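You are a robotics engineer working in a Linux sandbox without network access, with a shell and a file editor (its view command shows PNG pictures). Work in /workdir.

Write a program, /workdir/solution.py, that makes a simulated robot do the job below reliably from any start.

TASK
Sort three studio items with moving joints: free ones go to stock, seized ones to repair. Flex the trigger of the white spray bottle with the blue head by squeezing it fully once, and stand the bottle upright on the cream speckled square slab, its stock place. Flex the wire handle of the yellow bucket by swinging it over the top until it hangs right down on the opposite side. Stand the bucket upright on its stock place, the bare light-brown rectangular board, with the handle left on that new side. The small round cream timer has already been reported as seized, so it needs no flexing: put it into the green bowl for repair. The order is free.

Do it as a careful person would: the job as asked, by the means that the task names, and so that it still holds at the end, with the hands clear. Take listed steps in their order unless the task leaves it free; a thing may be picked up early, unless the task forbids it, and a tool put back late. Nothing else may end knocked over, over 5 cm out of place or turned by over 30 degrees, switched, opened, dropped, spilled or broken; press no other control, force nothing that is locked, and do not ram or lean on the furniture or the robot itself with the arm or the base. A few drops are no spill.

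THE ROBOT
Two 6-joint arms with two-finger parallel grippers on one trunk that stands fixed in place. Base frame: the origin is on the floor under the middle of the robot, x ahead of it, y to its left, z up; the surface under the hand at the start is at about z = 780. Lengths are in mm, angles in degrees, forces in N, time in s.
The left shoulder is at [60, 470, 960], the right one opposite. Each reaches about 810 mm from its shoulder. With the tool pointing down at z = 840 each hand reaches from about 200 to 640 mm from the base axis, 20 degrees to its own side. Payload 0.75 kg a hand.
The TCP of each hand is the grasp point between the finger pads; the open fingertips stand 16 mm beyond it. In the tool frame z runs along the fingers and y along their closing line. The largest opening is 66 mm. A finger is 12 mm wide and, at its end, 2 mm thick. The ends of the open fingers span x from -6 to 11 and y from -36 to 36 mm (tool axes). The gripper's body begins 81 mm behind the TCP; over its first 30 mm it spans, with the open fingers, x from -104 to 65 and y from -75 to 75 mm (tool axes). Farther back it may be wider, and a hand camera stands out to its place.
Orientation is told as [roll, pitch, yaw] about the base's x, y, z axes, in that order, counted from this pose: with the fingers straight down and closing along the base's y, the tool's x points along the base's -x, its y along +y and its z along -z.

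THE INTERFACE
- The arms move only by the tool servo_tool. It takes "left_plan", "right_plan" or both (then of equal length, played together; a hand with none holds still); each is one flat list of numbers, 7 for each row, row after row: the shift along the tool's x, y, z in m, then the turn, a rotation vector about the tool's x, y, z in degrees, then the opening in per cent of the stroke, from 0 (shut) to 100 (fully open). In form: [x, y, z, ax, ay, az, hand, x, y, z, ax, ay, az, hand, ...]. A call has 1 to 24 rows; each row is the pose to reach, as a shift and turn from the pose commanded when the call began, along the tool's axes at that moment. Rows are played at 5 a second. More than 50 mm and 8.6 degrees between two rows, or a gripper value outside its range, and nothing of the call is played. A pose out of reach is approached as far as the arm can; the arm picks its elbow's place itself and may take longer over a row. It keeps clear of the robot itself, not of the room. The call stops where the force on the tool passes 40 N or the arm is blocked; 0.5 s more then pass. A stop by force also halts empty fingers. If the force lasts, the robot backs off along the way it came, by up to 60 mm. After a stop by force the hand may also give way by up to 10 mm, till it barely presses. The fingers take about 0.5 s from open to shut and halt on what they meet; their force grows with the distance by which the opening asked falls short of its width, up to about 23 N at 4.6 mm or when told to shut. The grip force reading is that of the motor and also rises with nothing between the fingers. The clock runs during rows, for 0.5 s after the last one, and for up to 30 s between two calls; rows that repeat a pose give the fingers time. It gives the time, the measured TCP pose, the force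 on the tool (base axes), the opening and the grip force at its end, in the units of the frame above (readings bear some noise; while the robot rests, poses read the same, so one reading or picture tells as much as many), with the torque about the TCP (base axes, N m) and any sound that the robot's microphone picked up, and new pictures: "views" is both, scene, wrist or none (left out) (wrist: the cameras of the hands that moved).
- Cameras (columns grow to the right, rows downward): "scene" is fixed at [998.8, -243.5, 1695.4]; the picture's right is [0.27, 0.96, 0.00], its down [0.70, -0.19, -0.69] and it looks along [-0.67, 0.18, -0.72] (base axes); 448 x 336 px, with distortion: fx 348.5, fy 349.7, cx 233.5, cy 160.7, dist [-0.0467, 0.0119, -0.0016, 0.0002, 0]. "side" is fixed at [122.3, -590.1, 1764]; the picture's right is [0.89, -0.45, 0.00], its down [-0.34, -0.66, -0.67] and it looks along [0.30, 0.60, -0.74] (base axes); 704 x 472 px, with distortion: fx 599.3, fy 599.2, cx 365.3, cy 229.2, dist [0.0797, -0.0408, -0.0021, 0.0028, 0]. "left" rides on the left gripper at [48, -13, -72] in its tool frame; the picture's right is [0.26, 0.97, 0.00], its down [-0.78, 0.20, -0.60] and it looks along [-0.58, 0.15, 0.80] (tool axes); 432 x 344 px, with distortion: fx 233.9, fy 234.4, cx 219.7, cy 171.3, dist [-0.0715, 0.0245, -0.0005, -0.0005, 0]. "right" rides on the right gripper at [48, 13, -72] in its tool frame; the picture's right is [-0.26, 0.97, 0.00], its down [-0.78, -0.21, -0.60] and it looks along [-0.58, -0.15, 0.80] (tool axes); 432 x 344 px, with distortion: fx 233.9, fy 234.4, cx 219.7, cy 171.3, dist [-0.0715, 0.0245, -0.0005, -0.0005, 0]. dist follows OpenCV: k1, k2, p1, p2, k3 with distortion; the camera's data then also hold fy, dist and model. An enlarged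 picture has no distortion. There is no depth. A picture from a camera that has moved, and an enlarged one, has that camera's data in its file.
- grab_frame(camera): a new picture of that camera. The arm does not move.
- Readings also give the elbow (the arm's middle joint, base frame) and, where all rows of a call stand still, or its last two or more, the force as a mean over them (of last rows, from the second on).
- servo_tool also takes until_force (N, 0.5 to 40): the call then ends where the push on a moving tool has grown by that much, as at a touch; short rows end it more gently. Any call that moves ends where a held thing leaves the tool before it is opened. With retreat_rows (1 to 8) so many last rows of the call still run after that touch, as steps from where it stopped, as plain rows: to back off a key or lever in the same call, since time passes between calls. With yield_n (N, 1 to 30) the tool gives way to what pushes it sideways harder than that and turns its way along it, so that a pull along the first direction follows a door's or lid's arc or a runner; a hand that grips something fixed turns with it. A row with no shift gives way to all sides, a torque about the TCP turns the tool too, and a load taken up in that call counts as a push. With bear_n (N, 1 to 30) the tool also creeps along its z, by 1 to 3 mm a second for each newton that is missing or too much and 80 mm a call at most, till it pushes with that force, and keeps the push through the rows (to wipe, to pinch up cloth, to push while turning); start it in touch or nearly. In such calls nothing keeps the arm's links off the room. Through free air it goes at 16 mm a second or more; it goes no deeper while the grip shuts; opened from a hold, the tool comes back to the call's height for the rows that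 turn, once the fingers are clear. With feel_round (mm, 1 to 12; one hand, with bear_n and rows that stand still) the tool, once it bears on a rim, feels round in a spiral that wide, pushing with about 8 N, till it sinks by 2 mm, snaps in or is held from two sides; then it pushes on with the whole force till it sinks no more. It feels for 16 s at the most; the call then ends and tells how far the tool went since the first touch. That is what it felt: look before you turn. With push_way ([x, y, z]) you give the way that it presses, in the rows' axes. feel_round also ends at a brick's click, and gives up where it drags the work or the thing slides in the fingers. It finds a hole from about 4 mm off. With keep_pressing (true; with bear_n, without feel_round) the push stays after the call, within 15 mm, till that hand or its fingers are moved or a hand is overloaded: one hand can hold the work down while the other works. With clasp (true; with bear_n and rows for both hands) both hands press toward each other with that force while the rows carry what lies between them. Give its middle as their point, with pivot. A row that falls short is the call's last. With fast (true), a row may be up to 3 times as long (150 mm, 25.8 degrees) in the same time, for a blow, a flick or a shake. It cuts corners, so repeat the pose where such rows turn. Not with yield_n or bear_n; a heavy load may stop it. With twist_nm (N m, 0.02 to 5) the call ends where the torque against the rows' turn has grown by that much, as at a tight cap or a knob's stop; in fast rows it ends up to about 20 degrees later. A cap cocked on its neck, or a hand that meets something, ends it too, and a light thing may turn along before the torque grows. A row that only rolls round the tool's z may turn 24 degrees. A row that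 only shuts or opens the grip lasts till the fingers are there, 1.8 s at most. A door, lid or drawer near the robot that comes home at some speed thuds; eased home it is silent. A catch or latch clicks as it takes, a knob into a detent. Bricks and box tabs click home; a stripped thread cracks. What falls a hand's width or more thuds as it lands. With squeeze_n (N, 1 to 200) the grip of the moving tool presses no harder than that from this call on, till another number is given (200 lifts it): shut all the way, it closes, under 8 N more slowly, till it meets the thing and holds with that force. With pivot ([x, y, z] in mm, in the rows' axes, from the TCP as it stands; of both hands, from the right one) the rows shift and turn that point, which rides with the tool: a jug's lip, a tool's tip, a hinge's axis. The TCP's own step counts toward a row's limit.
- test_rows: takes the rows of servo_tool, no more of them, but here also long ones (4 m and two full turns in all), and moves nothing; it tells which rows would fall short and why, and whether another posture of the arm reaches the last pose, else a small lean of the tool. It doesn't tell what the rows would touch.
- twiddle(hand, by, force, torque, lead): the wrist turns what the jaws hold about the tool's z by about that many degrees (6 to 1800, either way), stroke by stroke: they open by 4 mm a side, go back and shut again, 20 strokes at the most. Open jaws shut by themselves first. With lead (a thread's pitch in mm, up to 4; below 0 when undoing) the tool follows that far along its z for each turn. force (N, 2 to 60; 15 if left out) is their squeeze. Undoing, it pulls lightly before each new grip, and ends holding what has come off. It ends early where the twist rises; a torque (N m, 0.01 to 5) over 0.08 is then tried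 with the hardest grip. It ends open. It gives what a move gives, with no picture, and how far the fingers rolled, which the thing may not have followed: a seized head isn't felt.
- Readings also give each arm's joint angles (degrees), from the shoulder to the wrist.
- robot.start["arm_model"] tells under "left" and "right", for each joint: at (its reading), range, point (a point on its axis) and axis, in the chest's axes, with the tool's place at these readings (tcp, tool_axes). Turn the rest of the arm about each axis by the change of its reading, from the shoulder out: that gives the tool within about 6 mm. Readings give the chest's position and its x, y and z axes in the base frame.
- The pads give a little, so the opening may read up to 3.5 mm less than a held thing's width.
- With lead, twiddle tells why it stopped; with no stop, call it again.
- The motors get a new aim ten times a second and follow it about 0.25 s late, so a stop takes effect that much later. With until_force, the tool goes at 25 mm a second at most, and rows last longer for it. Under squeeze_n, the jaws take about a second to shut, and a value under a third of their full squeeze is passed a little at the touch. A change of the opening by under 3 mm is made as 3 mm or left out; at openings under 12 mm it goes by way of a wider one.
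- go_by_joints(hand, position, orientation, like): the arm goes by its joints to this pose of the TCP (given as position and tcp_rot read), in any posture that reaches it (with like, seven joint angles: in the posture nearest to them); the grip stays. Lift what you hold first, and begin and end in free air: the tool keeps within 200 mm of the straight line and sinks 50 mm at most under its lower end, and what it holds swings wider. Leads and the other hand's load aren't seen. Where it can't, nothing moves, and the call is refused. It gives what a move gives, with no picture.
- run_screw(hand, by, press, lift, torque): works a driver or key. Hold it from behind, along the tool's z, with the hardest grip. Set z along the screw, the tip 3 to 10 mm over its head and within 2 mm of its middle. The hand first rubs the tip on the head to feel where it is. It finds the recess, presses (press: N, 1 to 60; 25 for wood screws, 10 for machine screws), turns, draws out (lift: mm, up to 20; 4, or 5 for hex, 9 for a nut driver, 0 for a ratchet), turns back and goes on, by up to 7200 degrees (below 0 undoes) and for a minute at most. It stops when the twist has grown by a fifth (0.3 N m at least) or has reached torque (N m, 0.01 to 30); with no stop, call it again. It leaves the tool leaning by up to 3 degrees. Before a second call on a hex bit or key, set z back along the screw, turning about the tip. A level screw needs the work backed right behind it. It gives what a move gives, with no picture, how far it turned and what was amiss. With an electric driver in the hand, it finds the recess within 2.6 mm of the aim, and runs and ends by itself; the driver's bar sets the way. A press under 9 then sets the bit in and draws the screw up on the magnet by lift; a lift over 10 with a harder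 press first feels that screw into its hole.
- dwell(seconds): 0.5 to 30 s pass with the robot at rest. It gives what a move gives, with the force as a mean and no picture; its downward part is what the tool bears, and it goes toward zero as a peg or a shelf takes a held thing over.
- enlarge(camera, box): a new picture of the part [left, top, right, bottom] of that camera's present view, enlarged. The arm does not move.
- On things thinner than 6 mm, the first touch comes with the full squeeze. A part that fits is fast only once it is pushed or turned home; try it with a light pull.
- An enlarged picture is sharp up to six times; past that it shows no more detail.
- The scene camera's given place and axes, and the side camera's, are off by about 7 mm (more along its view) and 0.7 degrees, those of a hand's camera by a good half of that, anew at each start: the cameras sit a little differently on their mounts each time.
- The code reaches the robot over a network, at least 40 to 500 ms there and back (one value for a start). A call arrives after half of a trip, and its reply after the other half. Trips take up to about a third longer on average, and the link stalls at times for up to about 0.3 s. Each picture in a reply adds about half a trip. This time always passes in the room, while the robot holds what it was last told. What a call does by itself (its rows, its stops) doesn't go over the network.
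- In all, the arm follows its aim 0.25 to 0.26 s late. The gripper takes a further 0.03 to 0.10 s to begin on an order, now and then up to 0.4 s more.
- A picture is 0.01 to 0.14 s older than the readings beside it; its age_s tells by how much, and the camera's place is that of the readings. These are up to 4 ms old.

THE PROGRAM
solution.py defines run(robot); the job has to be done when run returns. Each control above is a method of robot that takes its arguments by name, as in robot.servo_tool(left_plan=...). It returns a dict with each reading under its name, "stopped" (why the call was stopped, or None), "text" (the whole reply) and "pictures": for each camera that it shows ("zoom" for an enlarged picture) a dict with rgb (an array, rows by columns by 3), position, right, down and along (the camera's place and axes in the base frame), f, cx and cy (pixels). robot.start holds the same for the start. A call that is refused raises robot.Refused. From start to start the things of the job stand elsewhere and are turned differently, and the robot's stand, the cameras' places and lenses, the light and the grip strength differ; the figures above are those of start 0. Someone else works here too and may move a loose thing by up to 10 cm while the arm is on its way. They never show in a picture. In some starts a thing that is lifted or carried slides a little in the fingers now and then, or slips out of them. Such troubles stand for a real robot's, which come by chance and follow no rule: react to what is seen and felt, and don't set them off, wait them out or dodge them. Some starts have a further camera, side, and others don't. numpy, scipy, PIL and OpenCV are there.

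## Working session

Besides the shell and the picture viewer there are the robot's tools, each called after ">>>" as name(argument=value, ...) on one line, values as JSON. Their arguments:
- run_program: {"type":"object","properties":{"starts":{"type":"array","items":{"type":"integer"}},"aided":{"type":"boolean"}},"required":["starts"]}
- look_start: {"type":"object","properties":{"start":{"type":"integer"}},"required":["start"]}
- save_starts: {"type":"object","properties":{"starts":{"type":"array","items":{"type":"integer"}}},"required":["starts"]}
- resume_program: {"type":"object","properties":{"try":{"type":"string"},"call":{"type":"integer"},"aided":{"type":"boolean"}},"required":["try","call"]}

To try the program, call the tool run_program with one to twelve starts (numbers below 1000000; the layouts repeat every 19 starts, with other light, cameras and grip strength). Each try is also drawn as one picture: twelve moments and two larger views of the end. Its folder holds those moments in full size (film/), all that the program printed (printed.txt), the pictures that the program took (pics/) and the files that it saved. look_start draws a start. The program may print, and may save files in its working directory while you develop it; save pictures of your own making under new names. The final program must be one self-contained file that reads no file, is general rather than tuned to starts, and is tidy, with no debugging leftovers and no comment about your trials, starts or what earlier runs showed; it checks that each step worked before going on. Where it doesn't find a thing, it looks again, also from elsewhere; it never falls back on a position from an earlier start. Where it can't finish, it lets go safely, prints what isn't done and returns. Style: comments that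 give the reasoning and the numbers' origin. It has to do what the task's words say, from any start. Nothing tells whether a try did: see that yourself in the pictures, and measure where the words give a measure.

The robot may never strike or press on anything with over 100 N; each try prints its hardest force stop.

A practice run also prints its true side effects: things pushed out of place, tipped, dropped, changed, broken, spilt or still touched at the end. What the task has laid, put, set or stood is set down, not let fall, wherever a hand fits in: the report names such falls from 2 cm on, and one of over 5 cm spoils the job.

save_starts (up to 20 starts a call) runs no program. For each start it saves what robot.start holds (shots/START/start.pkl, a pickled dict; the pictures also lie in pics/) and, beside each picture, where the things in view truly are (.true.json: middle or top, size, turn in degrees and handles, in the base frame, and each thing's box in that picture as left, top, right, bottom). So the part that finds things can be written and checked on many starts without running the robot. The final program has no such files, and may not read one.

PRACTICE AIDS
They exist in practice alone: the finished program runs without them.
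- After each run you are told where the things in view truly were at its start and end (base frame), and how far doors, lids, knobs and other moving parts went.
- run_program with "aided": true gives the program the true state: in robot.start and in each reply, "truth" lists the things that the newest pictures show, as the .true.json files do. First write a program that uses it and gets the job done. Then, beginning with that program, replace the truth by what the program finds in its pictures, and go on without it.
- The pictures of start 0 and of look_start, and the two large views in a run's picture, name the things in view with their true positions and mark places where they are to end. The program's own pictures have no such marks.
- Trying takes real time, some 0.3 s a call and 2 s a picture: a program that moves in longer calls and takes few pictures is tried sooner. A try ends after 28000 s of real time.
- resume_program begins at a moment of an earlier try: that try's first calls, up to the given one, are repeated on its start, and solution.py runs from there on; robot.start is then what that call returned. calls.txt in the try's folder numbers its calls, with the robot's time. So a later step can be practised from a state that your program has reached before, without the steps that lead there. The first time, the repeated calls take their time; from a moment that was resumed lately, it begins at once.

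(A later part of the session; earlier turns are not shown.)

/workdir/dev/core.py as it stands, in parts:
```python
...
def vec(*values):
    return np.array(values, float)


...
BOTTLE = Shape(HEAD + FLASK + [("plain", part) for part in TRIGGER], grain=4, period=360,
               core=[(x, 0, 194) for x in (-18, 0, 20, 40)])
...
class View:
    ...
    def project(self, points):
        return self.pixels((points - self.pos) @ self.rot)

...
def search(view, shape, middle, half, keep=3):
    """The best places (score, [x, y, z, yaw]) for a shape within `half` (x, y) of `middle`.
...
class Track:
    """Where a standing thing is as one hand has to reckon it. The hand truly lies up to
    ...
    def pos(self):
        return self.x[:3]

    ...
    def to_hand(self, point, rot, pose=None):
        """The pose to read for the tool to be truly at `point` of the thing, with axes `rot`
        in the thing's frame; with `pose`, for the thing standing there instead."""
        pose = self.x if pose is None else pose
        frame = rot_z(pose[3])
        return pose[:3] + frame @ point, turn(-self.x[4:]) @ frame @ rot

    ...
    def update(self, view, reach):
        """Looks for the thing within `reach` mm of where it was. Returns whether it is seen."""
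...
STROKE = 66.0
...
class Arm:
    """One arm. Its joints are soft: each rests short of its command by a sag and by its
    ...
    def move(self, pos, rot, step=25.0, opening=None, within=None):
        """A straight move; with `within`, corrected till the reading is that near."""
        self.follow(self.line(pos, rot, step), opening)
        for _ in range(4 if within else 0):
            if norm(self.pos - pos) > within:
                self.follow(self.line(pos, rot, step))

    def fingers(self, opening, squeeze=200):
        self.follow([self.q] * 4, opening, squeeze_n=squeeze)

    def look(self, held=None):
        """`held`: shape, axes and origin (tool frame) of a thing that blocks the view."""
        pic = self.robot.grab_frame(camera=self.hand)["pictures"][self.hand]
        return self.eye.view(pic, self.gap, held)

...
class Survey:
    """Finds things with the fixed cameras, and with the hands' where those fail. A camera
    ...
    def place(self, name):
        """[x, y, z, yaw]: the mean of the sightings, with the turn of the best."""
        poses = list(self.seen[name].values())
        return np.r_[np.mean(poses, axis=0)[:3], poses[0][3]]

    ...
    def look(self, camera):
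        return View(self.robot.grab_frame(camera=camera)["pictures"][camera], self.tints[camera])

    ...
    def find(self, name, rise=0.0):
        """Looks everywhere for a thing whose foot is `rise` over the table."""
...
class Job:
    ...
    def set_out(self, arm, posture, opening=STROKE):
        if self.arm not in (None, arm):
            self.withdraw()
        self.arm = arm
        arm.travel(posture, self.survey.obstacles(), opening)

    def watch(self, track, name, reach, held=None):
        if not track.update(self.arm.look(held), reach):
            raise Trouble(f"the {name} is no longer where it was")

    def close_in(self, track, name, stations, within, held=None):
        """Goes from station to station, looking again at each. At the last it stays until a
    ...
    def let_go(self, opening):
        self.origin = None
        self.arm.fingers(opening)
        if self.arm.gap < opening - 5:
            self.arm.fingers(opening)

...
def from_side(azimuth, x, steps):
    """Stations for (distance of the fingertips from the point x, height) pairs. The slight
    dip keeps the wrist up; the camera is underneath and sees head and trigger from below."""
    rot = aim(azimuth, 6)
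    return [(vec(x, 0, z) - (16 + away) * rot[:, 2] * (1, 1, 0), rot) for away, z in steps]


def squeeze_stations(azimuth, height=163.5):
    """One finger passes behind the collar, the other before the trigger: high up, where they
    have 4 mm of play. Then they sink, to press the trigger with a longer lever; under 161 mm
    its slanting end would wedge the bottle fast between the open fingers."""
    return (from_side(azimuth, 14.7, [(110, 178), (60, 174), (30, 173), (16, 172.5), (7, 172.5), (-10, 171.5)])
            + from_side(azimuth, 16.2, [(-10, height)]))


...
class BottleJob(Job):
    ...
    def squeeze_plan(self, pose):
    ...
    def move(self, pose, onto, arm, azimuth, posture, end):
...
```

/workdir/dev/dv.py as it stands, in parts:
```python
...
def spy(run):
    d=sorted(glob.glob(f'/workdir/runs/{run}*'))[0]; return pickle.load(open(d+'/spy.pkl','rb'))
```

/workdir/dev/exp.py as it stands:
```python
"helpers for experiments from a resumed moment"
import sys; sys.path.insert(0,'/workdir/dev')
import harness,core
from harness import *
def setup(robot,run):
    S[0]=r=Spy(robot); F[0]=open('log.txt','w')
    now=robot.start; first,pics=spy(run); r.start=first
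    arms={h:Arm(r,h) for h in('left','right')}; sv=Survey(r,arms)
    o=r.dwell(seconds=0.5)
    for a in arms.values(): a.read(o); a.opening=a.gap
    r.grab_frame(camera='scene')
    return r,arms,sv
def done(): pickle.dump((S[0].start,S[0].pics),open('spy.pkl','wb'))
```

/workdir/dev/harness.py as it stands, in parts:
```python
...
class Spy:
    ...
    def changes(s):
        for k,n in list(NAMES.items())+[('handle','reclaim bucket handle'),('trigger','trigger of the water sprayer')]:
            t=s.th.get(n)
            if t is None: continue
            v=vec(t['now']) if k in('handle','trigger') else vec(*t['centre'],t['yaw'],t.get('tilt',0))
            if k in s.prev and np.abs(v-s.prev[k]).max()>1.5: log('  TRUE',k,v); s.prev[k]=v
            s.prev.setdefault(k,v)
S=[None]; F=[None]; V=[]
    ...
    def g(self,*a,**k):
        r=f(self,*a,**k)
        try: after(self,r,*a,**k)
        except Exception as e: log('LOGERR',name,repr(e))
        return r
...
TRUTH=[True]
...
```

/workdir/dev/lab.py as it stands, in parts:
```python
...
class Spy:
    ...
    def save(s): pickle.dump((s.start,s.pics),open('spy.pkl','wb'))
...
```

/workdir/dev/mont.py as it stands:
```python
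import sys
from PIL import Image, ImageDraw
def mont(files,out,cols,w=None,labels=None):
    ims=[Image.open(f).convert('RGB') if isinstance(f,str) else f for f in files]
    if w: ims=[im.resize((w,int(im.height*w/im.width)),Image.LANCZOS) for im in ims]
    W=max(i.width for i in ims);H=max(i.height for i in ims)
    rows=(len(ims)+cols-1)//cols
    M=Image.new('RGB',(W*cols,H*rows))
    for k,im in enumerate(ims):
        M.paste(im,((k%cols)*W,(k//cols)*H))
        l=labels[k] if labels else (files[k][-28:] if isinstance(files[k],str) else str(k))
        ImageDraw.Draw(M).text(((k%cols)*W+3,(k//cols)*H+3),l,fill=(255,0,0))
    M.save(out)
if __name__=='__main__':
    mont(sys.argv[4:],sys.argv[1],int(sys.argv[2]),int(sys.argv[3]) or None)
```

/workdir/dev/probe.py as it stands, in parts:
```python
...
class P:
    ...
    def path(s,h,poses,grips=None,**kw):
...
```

View /workdir/dev/m.png

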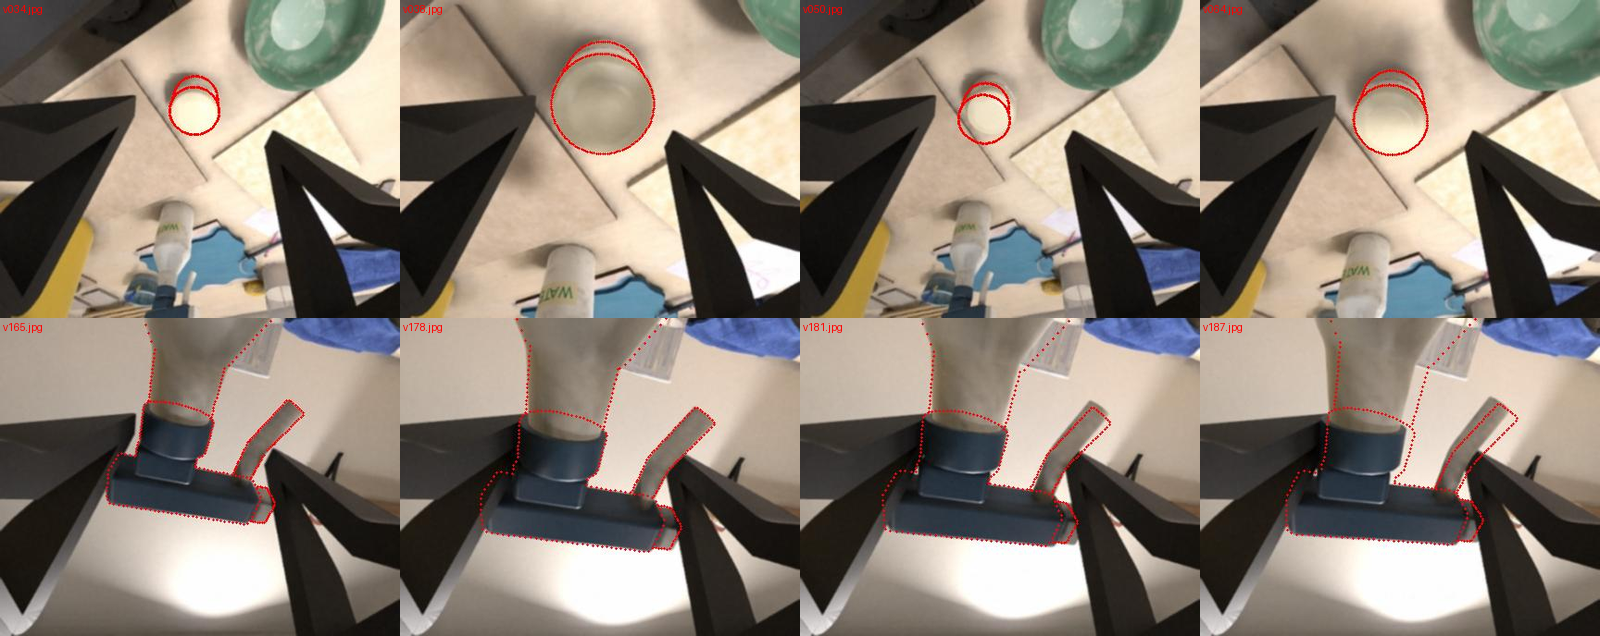

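```bash
cd /workdir; cat > dev/t_back.py <<'E'
import sys,re,glob
for f in sorted(sum((glob.glob(f'/workdir/runs/{p}*/log.txt') for p in sys.argv[1:]),[])):
    L=open(f).readlines()
    if not any('TRUE' in l for l in L): continue
    for i,l in enumerate(L):
        if "'squeeze': 15" in l:
            z0=[x for x in L[:i] if 'track bottle True' in x][-1]; z0=float(re.search(r'\[(.*?)\]',z0).group(1).split()[2])
            o=['z %.1f'%(float(re.search(r'p \[(.*?)\]',l).group(1).split()[2])-z0), l.split()[3][0]]; base=None
            for x in L[i+1:]:
                if 'travel' in x: break
                if 'fingers' in x: o.append('|open|' if '66.0,' in x else 'g'+re.search(r'gap (\S+)',x).group(1))
                if 'TRUE bottle' in x:
                    v=[int(float(t)) for t in re.search(r'\[(.*?)\]',x).group(1).split()]; base=base or v
                    o.append('(%d,%d,%d t%d)'%(v[0]-base[0],v[1]-base[1],v[2]-base[2],v[4]))
                if 'track bottle' in x: o.append('*')
            print(f[14:26],*o)
E
python3 dev/t_back.py 02 03 04
```

```text
025_start11/ z 164.2 l (0,0,0 t0) g52.1 g51.4 |open| (0,-6,0 t0) * * (0,-6,0 t0) *
025_start11/ z 164.2 l g51.4 |open| (0,0,0 t0) * * (0,0,0 t0) *
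025_start5/l z 163.3 l (0,0,0 t0) g52.0 g51.7 |open| (1,-6,0 t0) * (1,-8,0 t0) * * (-1,-7,0 t0) *
025_start5/l z 163.3 l g51.7 |open| (0,0,0 t0) * (0,-2,0 t0) * * (-2,-1,0 t0) *
025_start7/l z 163.1 r (0,0,0 t0) g52.1 g51.2 (0,3,1 t2) |open| (-1,-4,0 t0) * (-2,-4,0 t0) * * *
025_start7/l z 163.2 r g51.2 (0,0,0 t2) |open| (-1,-7,-1 t0) * (-2,-7,-1 t0) * * *
027_start209 z 164.0 l (0,0,0 t0) g51.9 g51.7 |open| (0,-5,0 t0) * (0,-7,0 t0) * (-2,-10,0 t1) * (-3,-12,1 t1) * (-15,-13,3 t7) * (-9,-18,1 t6) * |open|
027_start209 z 164.0 l g51.7 |open| (0,0,0 t0) * (0,-2,0 t0) * (-2,-5,0 t1) * (-3,-7,1 t1) * (-15,-8,3 t7) * (-9,-13,1 t6) * |open|
027_start213 z 162.8 l (0,0,0 t0) g51.8 g51.2 |open| (1,-7,0 t0) * * *
027_start213 z 162.8 l g51.2 |open| (0,0,0 t0) * * *
035_start305 z 164.5 r (0,0,0 t0) g53.6 g52.3 |open| (0,-5,0 t0) * |open|
035_start305 z 164.5 r g52.3 |open| (0,0,0 t0) * |open|
035_start305 z 159.8 r (0,0,0 t0) g51.4 g51.1 |open| (0,-6,0 t0) (-3,-9,0 t1) *
035_start305 z 159.8 r g51.1 |open| (0,0,0 t0) (-3,-3,0 t1) *
035_start307 z 162.0 l (0,0,0 t0) g51.4 g51.0 |open| (1,-7,0 t0) (0,-9,0 t0) *
035_start307 z 162.0 l g51.0 |open| (0,0,0 t0) (-1,-2,0 t0) *
035_start312 z 164.5 l (0,0,0 t0) g51.9 g51.6 |open| (0,-6,0 t0) *
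035_start312 z 164.4 l g51.6 |open| (0,0,0 t0) *
035_start313 z 163.7 l (0,0,0 t0) g52.3 g52.1 |open| (0,-7,0 t0) (-4,-10,0 t0) *
035_start313 z 163.6 l g52.1 |open| (0,0,0 t0) (-4,-3,0 t0) *
035_start314 z 163.7 l (0,0,0 t0) g52.0 g51.6 |open| (0,-7,0 t0) (0,-9,0 t0) *
035_start314 z 163.7 l g51.6 |open| (0,0,0 t0) (0,-2,0 t0) *
035_start316 z 162.8 l (0,0,0 t0) g51.9 g51.6 |open| (0,-7,0 t0) *
035_start316 z 162.8 l g51.6 |open| (0,0,0 t0) *
035_start317 z 163.6 l (0,0,0 t0) g51.8 g51.6 |open| (0,-6,0 t0) *
035_start317 z 163.6 l g51.6 |open| (0,0,0 t0) *Traceback (most recent call last):
  File "/workdir/dev/t_back.py", line 11, in <module>
    if 'fingers' in x: o.append('|open|' if '66.0,' in x else 'g'+re.search(r'gap (\S+)',x).group(1))
                                                                  ^^^^^^^^^^^^^^^^^^^^^^^^^^^^^^^
AttributeError: 'NoneType' object has no attribute 'group'
```

```bash
cd /workdir; sed -i "s/if 'fingers' in x: o/if ' fingers ' in x and 'PRINT' not in x: o/; s/if \"'squeeze': 15\" in l:/if \"'squeeze': 15\" in l and 'gap' in l:/" dev/t_back.py; python3 dev/t_back.py 035_start3[12] 04 | tail -n +8
```

```text
035_start316 z 162.8 l g51.6 |open| (0,0,0 t0) *
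035_start317 z 163.6 l (0,0,0 t0) g51.8 g51.6 |open| (0,-6,0 t0) *
035_start317 z 163.6 l g51.6 |open| (0,0,0 t0) *
035_start318 z 162.5 r (0,0,0 t0) g51.2 g51.2 |open| (-1,-6,0 t0) (-14,-15,1 t3) * (-14,-15,1 t3) * * |open|
035_start318 z 162.4 r g51.2 |open| (0,0,0 t0) (-13,-9,1 t3) * (-13,-9,1 t3) * * |open|
035_start319 z 164.2 l (0,0,0 t0) g52.0 g51.2 (0,1,1 t2) |open| (1,-7,0 t0) (0,-10,0 t0) *
035_start319 z 164.2 l g51.2 (0,0,0 t2) |open| (1,-8,-1 t0) (0,-11,-1 t0) *
035_start320 z 163.2 l (0,0,0 t0) g50.8 g50.4 |open| (1,-7,0 t0) (0,-9,0 t0) *
035_start320 z 163.2 l g50.4 |open| (0,0,0 t0) (-1,-2,0 t0) *
035_start321 z 161.3 l (0,0,0 t0) g51.5 g51.1 |open| (0,-7,0 t0) *
035_start321 z 161.2 l g51.1 |open| (0,0,0 t0) *
035_start322 z 162.6 r (0,0,0 t0) g52.0 g50.9 (-1,2,1 t1) |open| (-2,-5,0 t0) (-13,-1,0 t0) *
035_start322 z 162.5 r g50.9 (0,0,0 t1) |open| (-1,-7,-1 t0) (-12,-3,-1 t0) *
043_start305 z 163.9 r (0,0,0 t0) g51.0 (0,2,1 t2) |open| (-3,-6,0 t0) (-2,-5,1 t1) * (-11,-3,0 t0) *
043_start307 z 163.9 l (0,0,0 t0) g51.0 |open| (1,-6,0 t0) * (-2,-8,1 t2) *
043_start314 z 163.1 l (0,0,0 t0) g51.7 |open| (0,-8,0 t0) * *
043_start316 z 161.2 l (0,0,0 t0) g51.3 |open| (0,-6,0 t0) * (-2,-7,0 t0) *
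043_start318 z 161.4 r (0,0,0 t0) g50.8 |open| (-1,-6,0 t0) (-1,-10,1 t2) * (-4,-12,0 t2) *
043_start320 z 162.9 l (0,0,0 t0) g49.7 |open| (1,-8,0 t0) * (-5,-10,0 t0) *
047_start323 z 163.3 l (0,0,0 t0) g51.8 |open| (1,-5,0 t0) * *
047_start324 z 163.7 r (0,0,0 t1) g51.3 |open| (-1,-5,0 t0) * *
047_start325 z 161.4 l (0,0,0 t0) g51.1 |open| (0,-7,0 t0) * *
047_start326 z 161.7 l (0,0,0 t0) g51.2 |open| (1,-6,0 t0) * (-7,-6,0 t0) *
047_start327 z 162.7 l (0,0,0 t0) g51.2 |open| (1,-7,0 t0) * *
047_start328 z 161.9 r (0,0,0 t0) g51.5 |open| (-1,-7,0 t0) (-9,-11,2 t6) * (-17,-13,1 t2) * (-9,-13,1 t4) * (-17,-11,0 t1) * (-12,-11,1 t3) * (-17,-13,0 t1) *
047_start329 z 163.6 l (0,0,0 t0) g49.3 |open| (0,-8,0 t0) (2,-10,1 t2) * (-9,-12,2 t7) * (1,-12,1 t6) * (-11,-14,2 t6) * (0,-13,1 t5) * (-12,-13,2 t7) * |open|
047_start330 z 162.5 r (0,0,0 t0) g51.2 |open| (0,-6,0 t0) (-2,-5,1 t2) * (-7,-5,0 t0) *
```

```bash
cd /workdir/dev; cat > e_exit.py <<'E'
import sys; sys.path.insert(0,'/workdir/dev')
import harness,core
from harness import *
def go(robot,cases):
    S[0]=r=Spy(robot); F[0]=open('log.txt','w'); harness.TRUTH[0]=False
    arms={h:Arm(r,h) for h in('left','right')}; sv=Survey(r,arms)
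    for n in('bottle','bucket','timer','bowl'): sv.find(n)
    job=BottleJob(arms,sv); pose=sv.place('bottle'); plan=job.squeeze_plan(pose)
    if not plan: print('no plan'); return
    arm,az,post=plan; job.set_out(arm,post); track=Track(BOTTLE,pose); job.watch(track,'bottle',54)
    def st():
        r.grab_frame(camera=arm.hand); t=r.th['water sprayer']; return vec(*t['centre'],t.get('tilt',0))
    f=lambda d:'(%d,%d,%d t%d)'%tuple(d)
    out=[arm.hand]
    for k,(x,h) in enumerate(cases):
        S_=squeeze_stations(az)
        try: job.close_in(track,'bottle',S_[1:-2] if k==0 else S_[2:-2],1.0)
        except Trouble as e: out.append(str(e)); break
        b0=st()
        for s in S_[-2:]: arm.move(*track.to_hand(*s),step=4,within=1.5)
        arm.fingers(0,squeeze=15); arm.fingers(0); g=arm.gap; job.let_go(STROKE); b1=st()
        a,b=from_side(az,x,[(-10,h),(14,h)])
        arm.move(*track.to_hand(*a),step=4,within=1.5); b2=st(); z=arm.pos[2]-track.pos[2]
        arm.move(*track.to_hand(*b),step=4,within=1.5); b3=st()
        out.append(f'\n x{x} h{h}({z:.1f}) g{g:.1f} rel{f(b1-b0)} up{f(b2-b1)} out{f(b3-b1)}')
        if b3[3]>0:
            for hh in (167,170,164):
                for s in from_side(az,x,[(-10,hh),(14,hh)]): arm.move(*track.to_hand(*s),step=4,within=1.5)
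                b3=st(); out.append(f'{hh}{f(b3-b1)}')
                if b3[3]==0: break
            else: break
        arm.move(*track.to_hand(*from_side(az,14.7,[(40,172)])[0]),step=8); track.cov=track.cov+np.diag([5,5,1,3,0,0,0])**2; track.update(arm.look(),24)
    print(*out)
E
cat > ../solution.py <<'E'
import sys; sys.path.insert(0,'/workdir/dev')
from e_exit import go
def run(robot): go(robot,[(14.5,170),(14.5,168),(14.5,166),(14.5,172),(16,168),(13,168),(16,170),(13,170)])
E
```

```text
(no output)
```

>>> run_program(starts=[329,328,326,318], aided=true)

```text
start 329: the program ran to its end; ended at 136 s after 111 calls; force stops 0; side effects: mister is still touched; mister trigger is still touched; picture: runs/048_start329/film.png
truly, at the start (base frame, mm): kitchen timer middle [320.0, 220.0, 797.0], turned 49.0 degrees; scrap bowl middle [294.0, 367.0, 806.0], turned 178.0 degrees; reclaim bucket handle middle [297.0, -240.0, 1018.0], turned to 93.0 degrees (shut 93.0, open -93.0); trigger of the water sprayer middle [520.0, 103.0, 939.0], turned to -0.0 degrees (shut 0.0, open 22.0); water sprayer middle [521.0, 74.0, 882.0], turned -87.0 degrees; kiln shelf middle [490.0, 301.0, 785.0], turned 104.0 degrees; reclaim bucket middle [430.0, -240.0, 912.0], turned -90.0 degrees; spare board middle [350.0, 20.0, 783.0], turned -90.0 degrees; dial middle [320.0, 220.0, 828.0], turned to 0.0 degrees (shut 0.0, open 355.0); pat of clay middle [553.0, -496.0, 800.0], turned -2.0 degrees; pat of clay middle [553.0, -400.0, 800.0], turned -90.0 degrees
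truly, at the end (base frame, mm): kitchen timer middle [320.0, 220.0, 797.0], turned 49.0 degrees; scrap bowl middle [294.0, 367.0, 806.0], turned 178.0 degrees; reclaim bucket handle middle [297.0, -240.0, 1018.0], turned to 93.0 degrees (shut 93.0, open -93.0); trigger of the water sprayer middle [501.0, 96.0, 940.0], turned to 0.0 degrees (shut 0.0, open 22.0); water sprayer middle [509.0, 66.0, 884.0], turned -83.0 degrees; kiln shelf middle [490.0, 301.0, 785.0], turned 104.0 degrees; reclaim bucket middle [430.0, -240.0, 912.0], turned -90.0 degrees; spare board middle [350.0, 20.0, 783.0], turned -90.0 degrees; dial middle [320.0, 220.0, 828.0], turned to 0.0 degrees (shut 0.0, open 355.0); clay slab middle [728.0, 4.0, 796.0], turned -90.0 degrees; sgraffito tool middle [723.0, 174.0, 794.0], turned -80.0 degrees; ware board middle [727.0, -8.0, 783.0], turned -90.0 degrees; pencil middle [722.0, 201.0, 784.0], turned -33.0 degrees; paper pattern middle [670.0, 290.0, 781.0], its own corners [[541.0, 327.0, 780.0], [618.0, 169.0, 780.0], [789.0, 252.0, 786.0], [727.0, 380.0, 787.0]], 100% lying open; slip brush middle [702.0, -192.0, 841.0], turned -56.0 degrees; slip cup middle [742.0, -192.0, 808.0], turned -90.0 degrees
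truly, parts that move: reclaim bucket handle turns from 93 (shut) to -93 (open) degrees: 93 at the start, 93 to 93 on the way, 93 at the end; trigger of the water sprayer turns from 0 (shut) to 22 (open) degrees: -0 at the start, -0 to 22 on the way, 0 at the end; dial turns from 0 (shut) to 355 (open) degrees: 0 at the start, 0 to 0 on the way, 0 at the end
left 
 x14.5 h170(170.9) g49.1 rel(-1,-2,0 t0) up(1,0,0 t0) out(1,0,0 t0) 
 x14.5 h168(167.1) g48.8 rel(-2,-2,0 t0) up(0,0,0 t0) out(0,0,0 t0) 
 x14.5 h166(166.4) g48.5 rel(-2,-5,0 t0) up(1,0,0 t0) out(0,0,0 t1) 167(-1,1,0 t2) 170(0,0,0 t2) 164(-8,1,2 t5)

start 328: the program ran to its end; ended at 35 s after 35 calls; force stops 0; side effects: none; picture: runs/048_start328/film.png
truly, at the start (base frame, mm): kitchen timer middle [313.0, 160.0, 797.0], turned 102.0 degrees; scrap bowl middle [373.0, 400.0, 806.0], turned 15.0 degrees; reclaim bucket handle middle [347.0, -290.0, 1018.0], turned to 93.0 degrees (shut 93.0, open -93.0); trigger of the water sprayer middle [570.0, 42.0, 939.0], turned to -0.0 degrees (shut 0.0, open 22.0); water sprayer middle [570.0, 13.0, 882.0], turned -90.0 degrees; kiln shelf middle [510.0, 220.0, 785.0], turned -90.0 degrees; reclaim bucket middle [480.0, -290.0, 912.0], turned -90.0 degrees; spare board middle [400.0, -30.0, 783.0], turned -90.0 degrees
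truly, at the end (base frame, mm): kitchen timer middle [313.0, 160.0, 797.0], turned 102.0 degrees; scrap bowl middle [373.0, 400.0, 806.0], turned 15.0 degrees; reclaim bucket handle middle [347.0, -290.0, 1018.0], turned to 93.0 degrees (shut 93.0, open -93.0); trigger of the water sprayer middle [570.0, 42.0, 939.0], turned to -0.0 degrees (shut 0.0, open 22.0); water sprayer middle [570.0, 13.0, 882.0], turned -90.0 degrees; kiln shelf middle [510.0, 220.0, 785.0], turned -90.0 degrees; reclaim bucket middle [480.0, -290.0, 912.0], turned -90.0 degrees; spare board middle [400.0, -30.0, 783.0], turned -90.0 degrees; clay slab middle [778.0, -46.0, 796.0], turned -90.0 degrees; sgraffito tool middle [773.0, 124.0, 794.0], turned -80.0 degrees; ware board middle [777.0, -58.0, 783.0], turned -90.0 degrees; dial middle [313.0, 160.0, 828.0], turned to 0.0 degrees (shut 0.0, open 355.0); pencil middle [772.0, 151.0, 784.0], turned -33.0 degrees; paper pattern middle [720.0, 240.0, 781.0], its own corners [[591.0, 277.0, 780.0], [668.0, 119.0, 780.0], [839.0, 202.0, 786.0], [777.0, 330.0, 787.0]], 100% lying open; slip brush middle [752.0, -242.0, 841.0], turned -56.0 degrees; slip cup middle [792.0, -242.0, 808.0], turned -90.0 degrees
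truly, parts that move: reclaim bucket handle turns from 93 (shut) to -93 (open) degrees: 93 at the start, 93 to 93 on the way, 93 at the end; trigger of the water sprayer turns from 0 (shut) to 22 (open) degrees: -0 at the start, -0 to -0 on the way, -0 at the end; dial turns from 0 (shut) to 355 (open) degrees: 0 at the start, 0 to 0 on the way, 0 at the end
right the bottle is no longer where it was

start 326: the program ran to its end; ended at 236 s after 233 calls; force stops 0; side effects: none; picture: runs/048_start326/film.png
truly, at the start (base frame, mm): kitchen timer middle [402.0, 219.0, 797.0], turned 73.0 degrees; scrap bowl middle [354.0, 460.0, 806.0], turned 117.0 degrees; reclaim bucket handle middle [347.0, -240.0, 1018.0], turned to 93.0 degrees (shut 93.0, open -93.0); trigger of the water sprayer middle [570.0, 92.0, 939.0], turned to -0.0 degrees (shut 0.0, open 22.0); water sprayer middle [570.0, 63.0, 882.0], turned -90.0 degrees; kiln shelf middle [553.0, 335.0, 785.0], turned -97.0 degrees; reclaim bucket middle [480.0, -240.0, 912.0], turned -90.0 degrees; spare board middle [400.0, 20.0, 783.0], turned -90.0 degrees; dial middle [402.0, 219.0, 828.0], turned to 0.0 degrees (shut 0.0, open 355.0)
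truly, at the end (base frame, mm): kitchen timer middle [402.0, 219.0, 797.0], turned 73.0 degrees; scrap bowl middle [354.0, 460.0, 806.0], turned 117.0 degrees; reclaim bucket handle middle [347.0, -240.0, 1018.0], turned to 93.0 degrees (shut 93.0, open -93.0); trigger of the water sprayer middle [543.0, 71.0, 939.0], turned to -0.0 degrees (shut 0.0, open 22.0); water sprayer middle [554.0, 43.0, 882.0], turned -69.0 degrees; kiln shelf middle [553.0, 335.0, 785.0], turned -97.0 degrees; reclaim bucket middle [480.0, -240.0, 912.0], turned -90.0 degrees; spare board middle [400.0, 20.0, 783.0], turned -90.0 degrees; dial middle [402.0, 219.0, 828.0], turned to 0.0 degrees (shut 0.0, open 355.0); clay slab middle [778.0, 4.0, 796.0], turned -90.0 degrees; ware board middle [777.0, -8.0, 783.0], turned -90.0 degrees; sgraffito tool middle [773.0, 174.0, 794.0], turned -80.0 degrees; pencil middle [772.0, 201.0, 784.0], turned -33.0 degrees; slip brush middle [752.0, -192.0, 841.0], turned -56.0 degrees; paper pattern middle [720.0, 290.0, 781.0], its own corners [[591.0, 327.0, 780.0], [668.0, 169.0, 780.0], [839.0, 252.0, 786.0], [777.0, 380.0, 787.0]], 100% lying open; slip cup middle [792.0, -192.0, 808.0], turned -90.0 degrees
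truly, parts that move: reclaim bucket handle turns from 93 (shut) to -93 (open) degrees: 93 at the start, 93 to 93 on the way, 93 at the end; trigger of the water sprayer turns from 0 (shut) to 22 (open) degrees: -0 at the start, -0 to 22 on the way, -0 at the end; dial turns from 0 (shut) to 355 (open) degrees: 0 at the start, 0 to 0 on the way, 0 at the end
left 
 x14.5 h170(169.7) g51.1 rel(-1,-1,0 t0) up(0,-1,0 t0) out(0,-1,0 t0) 
 x14.5 h168(169.0) g51.2 rel(-1,0,0 t0) up(0,0,0 t0) out(0,0,0 t0) 
 x14.5 h166(166.7) g51.7 rel(0,1,0 t0) up(0,-2,0 t0) out(-10,-3,0 t0) 
 x14.5 h172(172.8) g51.7 rel(0,0,0 t0) up(1,-1,0 t0) out(1,-1,0 t0) 
 x16 h168(168.3) g51.4 rel(-1,-1,0 t1) up(0,0,0 t-1) out(0,-3,0 t-1) 
 x13 h168(169.1) g51.7 rel(0,0,0 t0) up(0,-2,0 t0) out(-5,-3,0 t0) 
 x16 h170(169.1) g51.2 rel(-1,-2,0 t0) up(1,0,0 t1) out(1,-3,0 t0) 
 x13 h170(168.9) g51.7 rel(0,-1,0 t0) up(1,-2,0 t0) out(1,-2,0 t0)

start 318: the program ran to its end; ended at 51 s after 54 calls; force stops 0; side effects: none; picture: runs/048_start318/film.png
truly, at the start (base frame, mm): kitchen timer middle [300.0, 164.0, 797.0], turned -68.0 degrees; scrap bowl middle [350.0, 310.0, 806.0], turned -90.0 degrees; reclaim bucket handle middle [347.0, -290.0, 1018.0], turned to 93.0 degrees (shut 93.0, open -93.0); trigger of the water sprayer middle [570.0, 42.0, 939.0], turned to -0.0 degrees (shut 0.0, open 22.0); water sprayer middle [570.0, 13.0, 882.0], turned -90.0 degrees; kiln shelf middle [554.0, 264.0, 785.0], turned 83.0 degrees; reclaim bucket middle [480.0, -290.0, 912.0], turned -90.0 degrees; spare board middle [400.0, -30.0, 783.0], turned -90.0 degrees
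truly, at the end (base frame, mm): kitchen timer middle [300.0, 164.0, 797.0], turned -68.0 degrees; scrap bowl middle [350.0, 310.0, 806.0], turned -90.0 degrees; reclaim bucket handle middle [347.0, -290.0, 1018.0], turned to 93.0 degrees (shut 93.0, open -93.0); trigger of the water sprayer middle [535.0, 34.0, 939.0], turned to -0.0 degrees (shut 0.0, open 22.0); water sprayer middle [549.0, 8.0, 882.0], turned -61.0 degrees; kiln shelf middle [554.0, 264.0, 785.0], turned 83.0 degrees; reclaim bucket middle [480.0, -290.0, 912.0], turned -90.0 degrees; spare board middle [400.0, -30.0, 783.0], turned -90.0 degrees; dial middle [300.0, 164.0, 828.0], turned to 0.0 degrees (shut 0.0, open 355.0); clay slab middle [778.0, -46.0, 796.0], turned -90.0 degrees; ware board middle [777.0, -58.0, 783.0], turned -90.0 degrees; sgraffito tool middle [773.0, 124.0, 794.0], turned -80.0 degrees; pencil middle [772.0, 151.0, 784.0], turned -33.0 degrees; paper pattern middle [720.0, 240.0, 781.0], its own corners [[591.0, 277.0, 780.0], [668.0, 119.0, 780.0], [839.0, 202.0, 786.0], [777.0, 330.0, 787.0]], 100% lying open; slip brush middle [752.0, -242.0, 841.0], turned -56.0 degrees; slip cup middle [792.0, -242.0, 808.0], turned -90.0 degrees
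truly, parts that move: reclaim bucket handle turns from 93 (shut) to -93 (open) degrees: 93 at the start, 93 to 93 on the way, 93 at the end; trigger of the water sprayer turns from 0 (shut) to 22 (open) degrees: -0 at the start, -0 to 22 on the way, -0 at the end; dial turns from 0 (shut) to 355 (open) degrees: 0 at the start, 0 to 0 on the way, 0 at the end
right 
 x14.5 h170(169.5) g51.2 rel(-1,3,0 t0) up(0,-1,0 t0) out(-12,-3,0 t0) the bottle is no longer where it was
```

```bash
cd /workdir; grep -v "sight" runs/048_start318/log.txt | cut -c1-150; grep -v "sight" runs/048_start328/log.txt | cut -c1-150; cd dev; python3 - <<'E'
from dv import *
s,p=spy('048_start318')
print([(x[0],list(x[3])) for x in p if x[0]>30])
E
```

```text
19 18s travel right p [449.1  -4.  958.6] q [ 66.  40.  86.  77. -62. -53.] gap 66.0 grip 0.0 F [ -6.8 -15.8   2.6]
20 18s   track bottle True [558.8  53.2 797.1  86.9   3.3   3.3   2.1] sup 0.63
22 20s   track bottle True [555.7  38.  794.4  94.2   4.9   5.6   1.5] sup 0.72
24 21s   track bottle True [551.9  39.2 790.6  95.4   5.4   5.4   1.5] sup 0.70
26 23s   track bottle True [552.2  37.8 789.9  95.    5.4   5.4   1. ] sup 0.73
30 26s   track bottle True [554.1  36.  791.6  94.5   5.3   5.1   1. ] sup 0.53
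32 28s   track bottle True [552.5  36.1 790.3  94.6   5.5   5.2   0.8] sup 0.70
34 29s   track bottle True [552.   36.5 789.8  94.6   5.6   5.2   0.7] sup 0.72
34 29s close_in bottle err [-0.9 -0.8  0.1]
41 38s fingers right (0,) {'squeeze': 15} p [544.4  52.3 952. ] q [ 59.  58.  55.  74. -51. -70.] gap 51.5 grip 14.1 F [-11.4 -19.4   3.9]
42 40s fingers right (0,) {} p [544.2  52.6 951.8] q [ 59.  58.  55.  73. -51. -70.] gap 51.2 grip 24.4 F [-3.  -2.3  2.2]
43 41s fingers right (66.0,) {} p [543.6  53.4 951.9] q [ 59.  58.  54.  74. -51. -70.] gap 66.0 grip 0.0 F [-10.6 -18.5   3.8]
44 41s   TRUE bottle [569.  16. 882. -89.   0.]
50 47s   TRUE bottle [557.  13. 882. -73.   0.]
52 49s   TRUE bottle [549.   8. 882. -61.   0.]
52 49s   track bottle False [552.   36.5 789.8  94.6   5.6   5.2   0.7] sup 0.32
54 51s   track bottle False [552.   36.5 789.8  94.6   5.6   5.2   0.7] sup 0.29
19 20s travel right p [456.2   4.2 958.7] q [ 67.  44.  77.  82. -66. -59.] gap 65.9 grip 0.0 F [ -7.2 -19.1   4.3]
20 20s   track bottle True [586.    3.2 764.   90.   -1.3  -1.3  -0.5] sup 0.79
23 23s   track bottle True [585.3   2.6 768.8  90.   -1.8  -3.1  -0.5] sup 0.71
25 25s   track bottle True [584.5   3.4 770.2  90.3  -2.   -3.4  -0.5] sup 0.61
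27 27s   track bottle True [584.6   3.3 770.7  90.3  -2.2  -3.4  -0.5] sup 0.65
29 28s   track bottle True [585.1   3.1 771.7  90.3  -2.1  -3.8  -0.5] sup 0.59
35 34s   track bottle False [585.1   3.1 771.7  90.3  -2.1  -3.8  -0.5] sup 0.34Traceback (most recent call last):
  File "<stdin>", line 2, in <module>
  File "/workdir/dev/dv.py", line 35, in spy
    d=sorted(glob.glob(f'/workdir/runs/{run}*'))[0]; return pickle.load(open(d+'/spy.pkl','rb'))
                                                                        ~~~~^^^^^^^^^^^^^^^^^^^
FileNotFoundError: [Errno 2] No such file or directory: '/workdir/runs/048_start318/spy.pkl'
```

```bash
cd /workdir; ls runs/048_start318/pics | tail -22 | tr '\n' ' '; cd runs; python3 ../dev/mont.py ../dev/m.png 4 400 048_start328/v029.jpg 048_start328/v035.jpg 048_start318/v030.jpg 048_start318/v034.jpg $(ls 048_start318/pics/*right.png | tail -6 | head -4)
```

```text
027_right.json 027_right.png 029_right.json 029_right.png 033_right.json 033_right.png 036_right.json 036_right.png 038_right.json 038_right.png 039_right.json 039_right.png 050_right.json 050_right.png 053_right.json 053_right.png 057_right.json 057_right.png 060_right.json 060_right.png 062_right.json 062_right.png 
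```

View /workdir/dev/m.png

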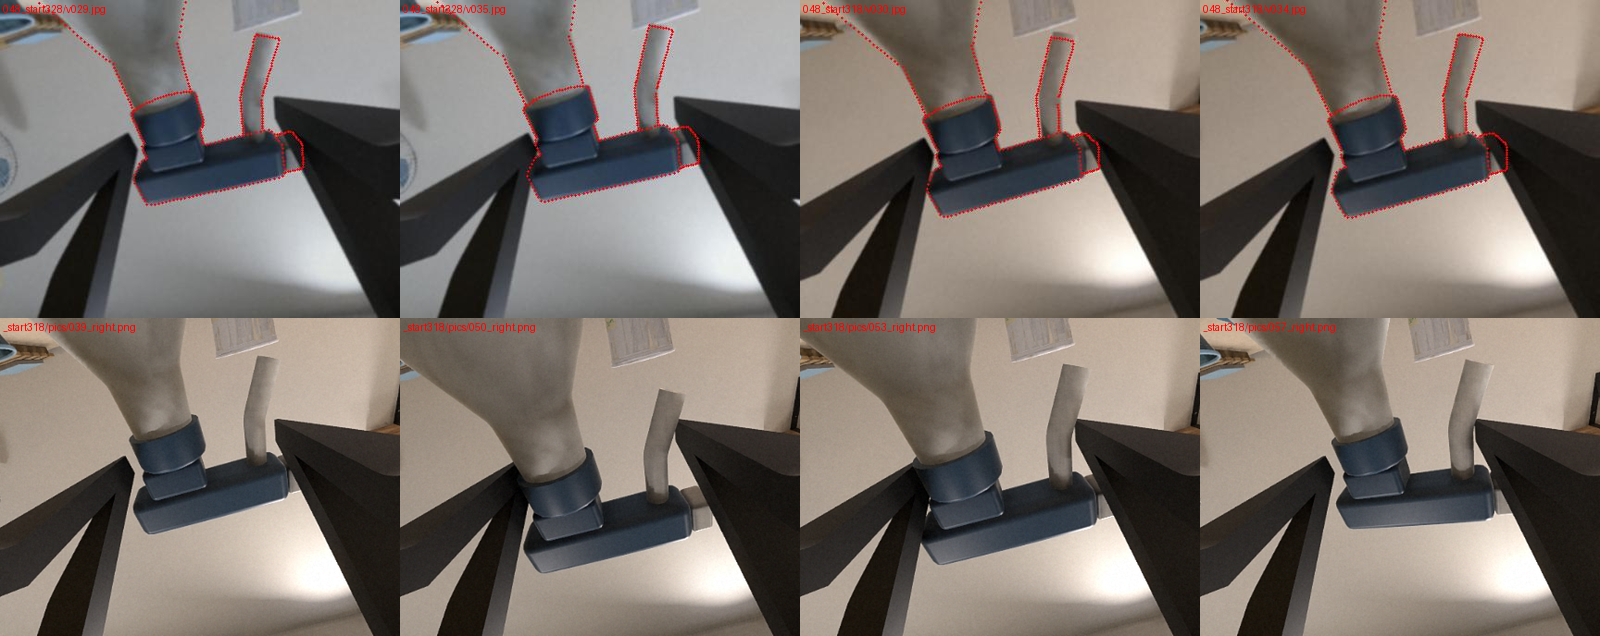

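```bash
cd /workdir; grep -n "^17[5-9]\|^18[0-9]\|^19[0-9]\|^20[0-9]" runs/047_start329/calls.txt | cut -c1-110 | head -40
```

```text
175:175 198.9 s grab_frame
176:176 200.8 s servo_tool
177:177 202.2 s servo_tool
178:178 202.4 s grab_frame
179:179 204.7 s servo_tool
180:180 205.8 s servo_tool
181:181 206.1 s grab_frame
182:182 208.7 s servo_tool
183:183 210.0 s servo_tool
184:184 211.1 s servo_tool
185:185 211.3 s grab_frame
186:186 213.9 s servo_tool
187:187 214.2 s grab_frame
188:188 216.6 s servo_tool
189:189 217.8 s servo_tool
190:190 218.0 s grab_frame
191:191 220.7 s servo_tool
192:192 221.9 s servo_tool
193:193 222.1 s grab_frame
194:194 224.1 s servo_tool
195:195 224.4 s grab_frame
196:196 226.9 s servo_tool
197:197 232.5 s servo_tool
198:198 238.2 s servo_tool
199:199 239.8 s servo_tool
200:200 240.1 s grab_frame
201:201 240.5 s enlarge
202:202 240.9 s grab_frame
203:203 241.3 s enlarge
204:204 241.7 s grab_frame
205:205 242.1 s enlarge
206:206 242.5 s grab_frame
207:207 243.0 s enlarge
208:208 243.5 s grab_frame
209:209 245.0 s enlarge
```

```bash
cd /workdir; cat > solution.py <<'E'
import sys; sys.path.insert(0,'/workdir/dev')
from exp import *
def run(robot):
    r,arms,sv=setup(robot,'047_start329'); harness.TRUTH[0]=False
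    a=arms['left']; a.opening=66; a.side=vec(1,-1,1,1,-1,-1); p0,R=a.pos,a.rot
    def st(tag):
        r.grab_frame(camera='left'); t=r.th['water sprayer']; print(tag,'hand',a.pos-p0,'bottle',t['centre'],t['yaw'],t.get('tilt',0),t['foot_top_z'],'trig',r.th['trigger of the water sprayer']['now'])
        r.enlarge(camera='side',box=[int(v) for v in np.r_[uv-45,uv+45]])
    uv=sv.look('side').project(vec(520,80,930)); st('start')
    for d in [(0,1.5,0),(0,3,0),(0,4.5,0),(0,1.5,0),(0,1.5,-3),(0,1.5,-5),(0,3,-5),(0,0,-5)]:
        a.move(p0+d,R,step=4,within=0.8); st(d)
    done()
E
```

```text
(no output)
```

>>> resume_program(try="047_start329", call=178, aided=true)

```text
start 329: the program ran to its end; ended at 244 s after 48 calls; force stops 0; side effects: mister is still touched; picture: runs/049_start329/film.png
truly, at the start (base frame, mm): kitchen timer middle [320.0, 220.0, 797.0], turned 49.0 degrees; scrap bowl middle [294.0, 367.0, 806.0], turned 178.0 degrees; reclaim bucket handle middle [297.0, -240.0, 1018.0], turned to 93.0 degrees (shut 93.0, open -93.0); trigger of the water sprayer middle [520.0, 103.0, 939.0], turned to -0.0 degrees (shut 0.0, open 22.0); water sprayer middle [521.0, 74.0, 882.0], turned -87.0 degrees; kiln shelf middle [490.0, 301.0, 785.0], turned 104.0 degrees; reclaim bucket middle [430.0, -240.0, 912.0], turned -90.0 degrees; spare board middle [350.0, 20.0, 783.0], turned -90.0 degrees; dial middle [320.0, 220.0, 828.0], turned to 0.0 degrees (shut 0.0, open 355.0); pat of clay middle [553.0, -496.0, 800.0], turned -2.0 degrees; pat of clay middle [553.0, -400.0, 800.0], turned -90.0 degrees
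truly, at the end (base frame, mm): kitchen timer middle [294.0, 367.0, 804.0], turned 73.0 degrees; scrap bowl middle [294.0, 367.0, 806.0], turned 178.0 degrees; reclaim bucket handle middle [297.0, -240.0, 1018.0], turned to 93.0 degrees (shut 93.0, open -93.0); trigger of the water sprayer middle [520.0, 99.0, 939.0], turned to -0.0 degrees (shut 0.0, open 22.0); water sprayer middle [523.0, 67.0, 883.0], turned -87.0 degrees; kiln shelf middle [490.0, 301.0, 785.0], turned 104.0 degrees; reclaim bucket middle [430.0, -240.0, 912.0], turned -90.0 degrees; spare board middle [350.0, 20.0, 783.0], turned -90.0 degrees; clay slab middle [728.0, 4.0, 796.0], turned -90.0 degrees; sgraffito tool middle [723.0, 174.0, 794.0], turned -80.0 degrees; ware board middle [727.0, -8.0, 783.0], turned -90.0 degrees; pencil middle [722.0, 201.0, 784.0], turned -33.0 degrees; paper pattern middle [670.0, 290.0, 781.0], its own corners [[541.0, 327.0, 780.0], [618.0, 169.0, 780.0], [789.0, 252.0, 786.0], [727.0, 380.0, 787.0]], 100% lying open; slip brush middle [702.0, -192.0, 841.0], turned -56.0 degrees; slip tub middle [862.0, 178.0, 852.0], turned -90.0 degrees; slip cup middle [742.0, -192.0, 808.0], turned -90.0 degrees
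truly, parts that move: reclaim bucket handle turns from 93 (shut) to -93 (open) degrees: 93 at the start, 93 to 93 on the way, 93 at the end; trigger of the water sprayer turns from 0 (shut) to 22 (open) degrees: -0 at the start, -0 to 22 on the way, -0 at the end; dial turns from 0 (shut) to 355 (open) degrees: 0 at the start, 0 to 0 on the way, 0 at the end
start hand [0. 0. 0.] bottle [521.0, 68.0, 883.0] -86.0 3 [778.0, 987.0] trig -0.0
(0, 1.5, 0) hand [-0.4  1.4  0.8] bottle [522.0, 68.0, 883.0] -86.0 4 [777.0, 989.0] trig -0.0
(0, 3, 0) hand [-0.4  2.6 -0.8] bottle [523.0, 69.0, 883.0] -86.0 5 [777.0, 989.0] trig -0.0
(0, 4.5, 0) hand [-0.1  5.4 -1.5] bottle [523.0, 71.0, 883.0] -87.0 6 [776.0, 990.0] trig -0.0
(0, 1.5, 0) hand [-0.5  1.6 -0.4] bottle [523.0, 68.0, 883.0] -87.0 4 [777.0, 989.0] trig -0.0
(0, 1.5, -3) hand [ 0.1  1.3 -2.7] bottle [524.0, 68.0, 883.0] -87.0 4 [777.0, 989.0] trig -0.0
(0, 1.5, -5) hand [ 0.6  1.4 -4.7] bottle [524.0, 68.0, 883.0] -87.0 4 [777.0, 989.0] trig -0.0
(0, 3, -5) hand [ 0.3  2.5 -4.8] bottle [524.0, 69.0, 883.0] -87.0 4 [777.0, 989.0] trig -0.0
(0, 0, -5) hand [-1.1 -0.8 -6.9] bottle [523.0, 67.0, 883.0] -87.0 4 [778.0, 988.0] trig -0.0
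```

```bash
cd /workdir/dev; python3 - <<'E'
from dv import *
s,p=spy('049_start329')
fs=[]
for i in (1,2,7,8,17,18):
    x=p[i]; k=list(x[3])[0]; f=f'/tmp/{x[0]}_{k}.png'; Image.fromarray(x[3][k]['rgb']).save(f); fs.append(f)
import os; os.system('python3 mont.py m.png 3 520 '+' '.join(fs[::2]+fs[1::2]))
E
```

```text
(no output)
```

View /workdir/dev/m.png

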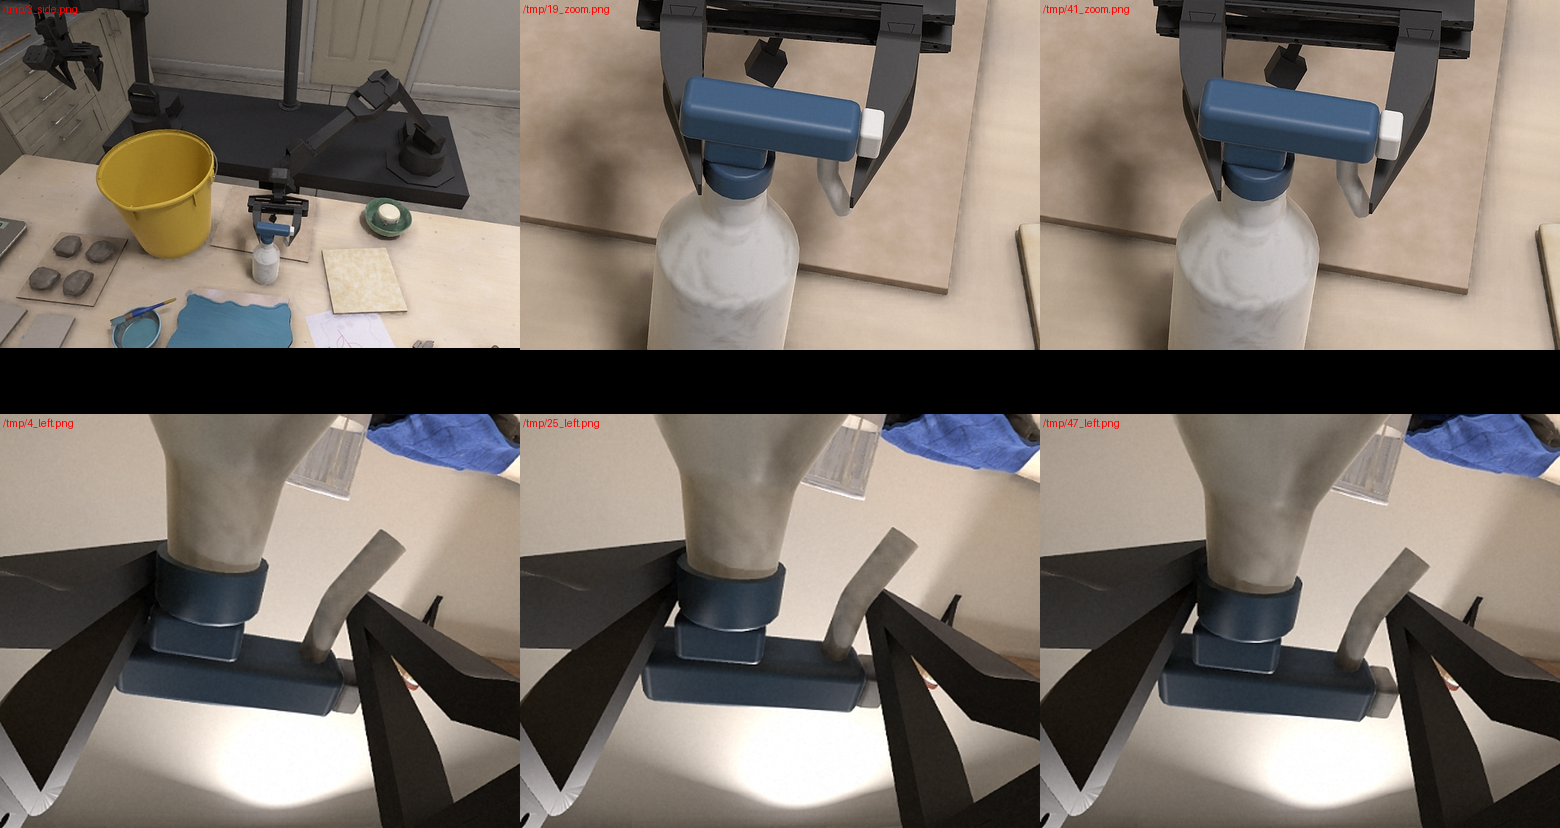

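```bash
cd /workdir; cat > solution.py <<'E'
import sys; sys.path.insert(0,'/workdir/dev')
from exp import *
def run(robot):
    r,arms,sv=setup(robot,'047_start329'); harness.TRUTH[0]=False
    a=arms['left']; a.opening=66; a.side=vec(1,-1,1,1,-1,-1); p0,R=a.pos,a.rot
    def st(tag):
        r.grab_frame(camera='left'); t=r.th['water sprayer']; g=r.th['trigger of the water sprayer']; print(tag,a.pos-p0,t['centre'],t['yaw'],t.get('tilt',0),'trig',g['centre'],g['now'])
    st('start')
    for i in range(3): r.dwell(seconds=4); st('wait')
    for d in [(0,-2,-2),(0,-4,-2),(0,-6,-2),(0,-8,-2),(0,-4,-2),(4,-4,-2),(8,-4,-2)]:
        a.move(p0+d,R,step=4,within=0.8); st(d)
    done()
E
```

```text
(no output)
```

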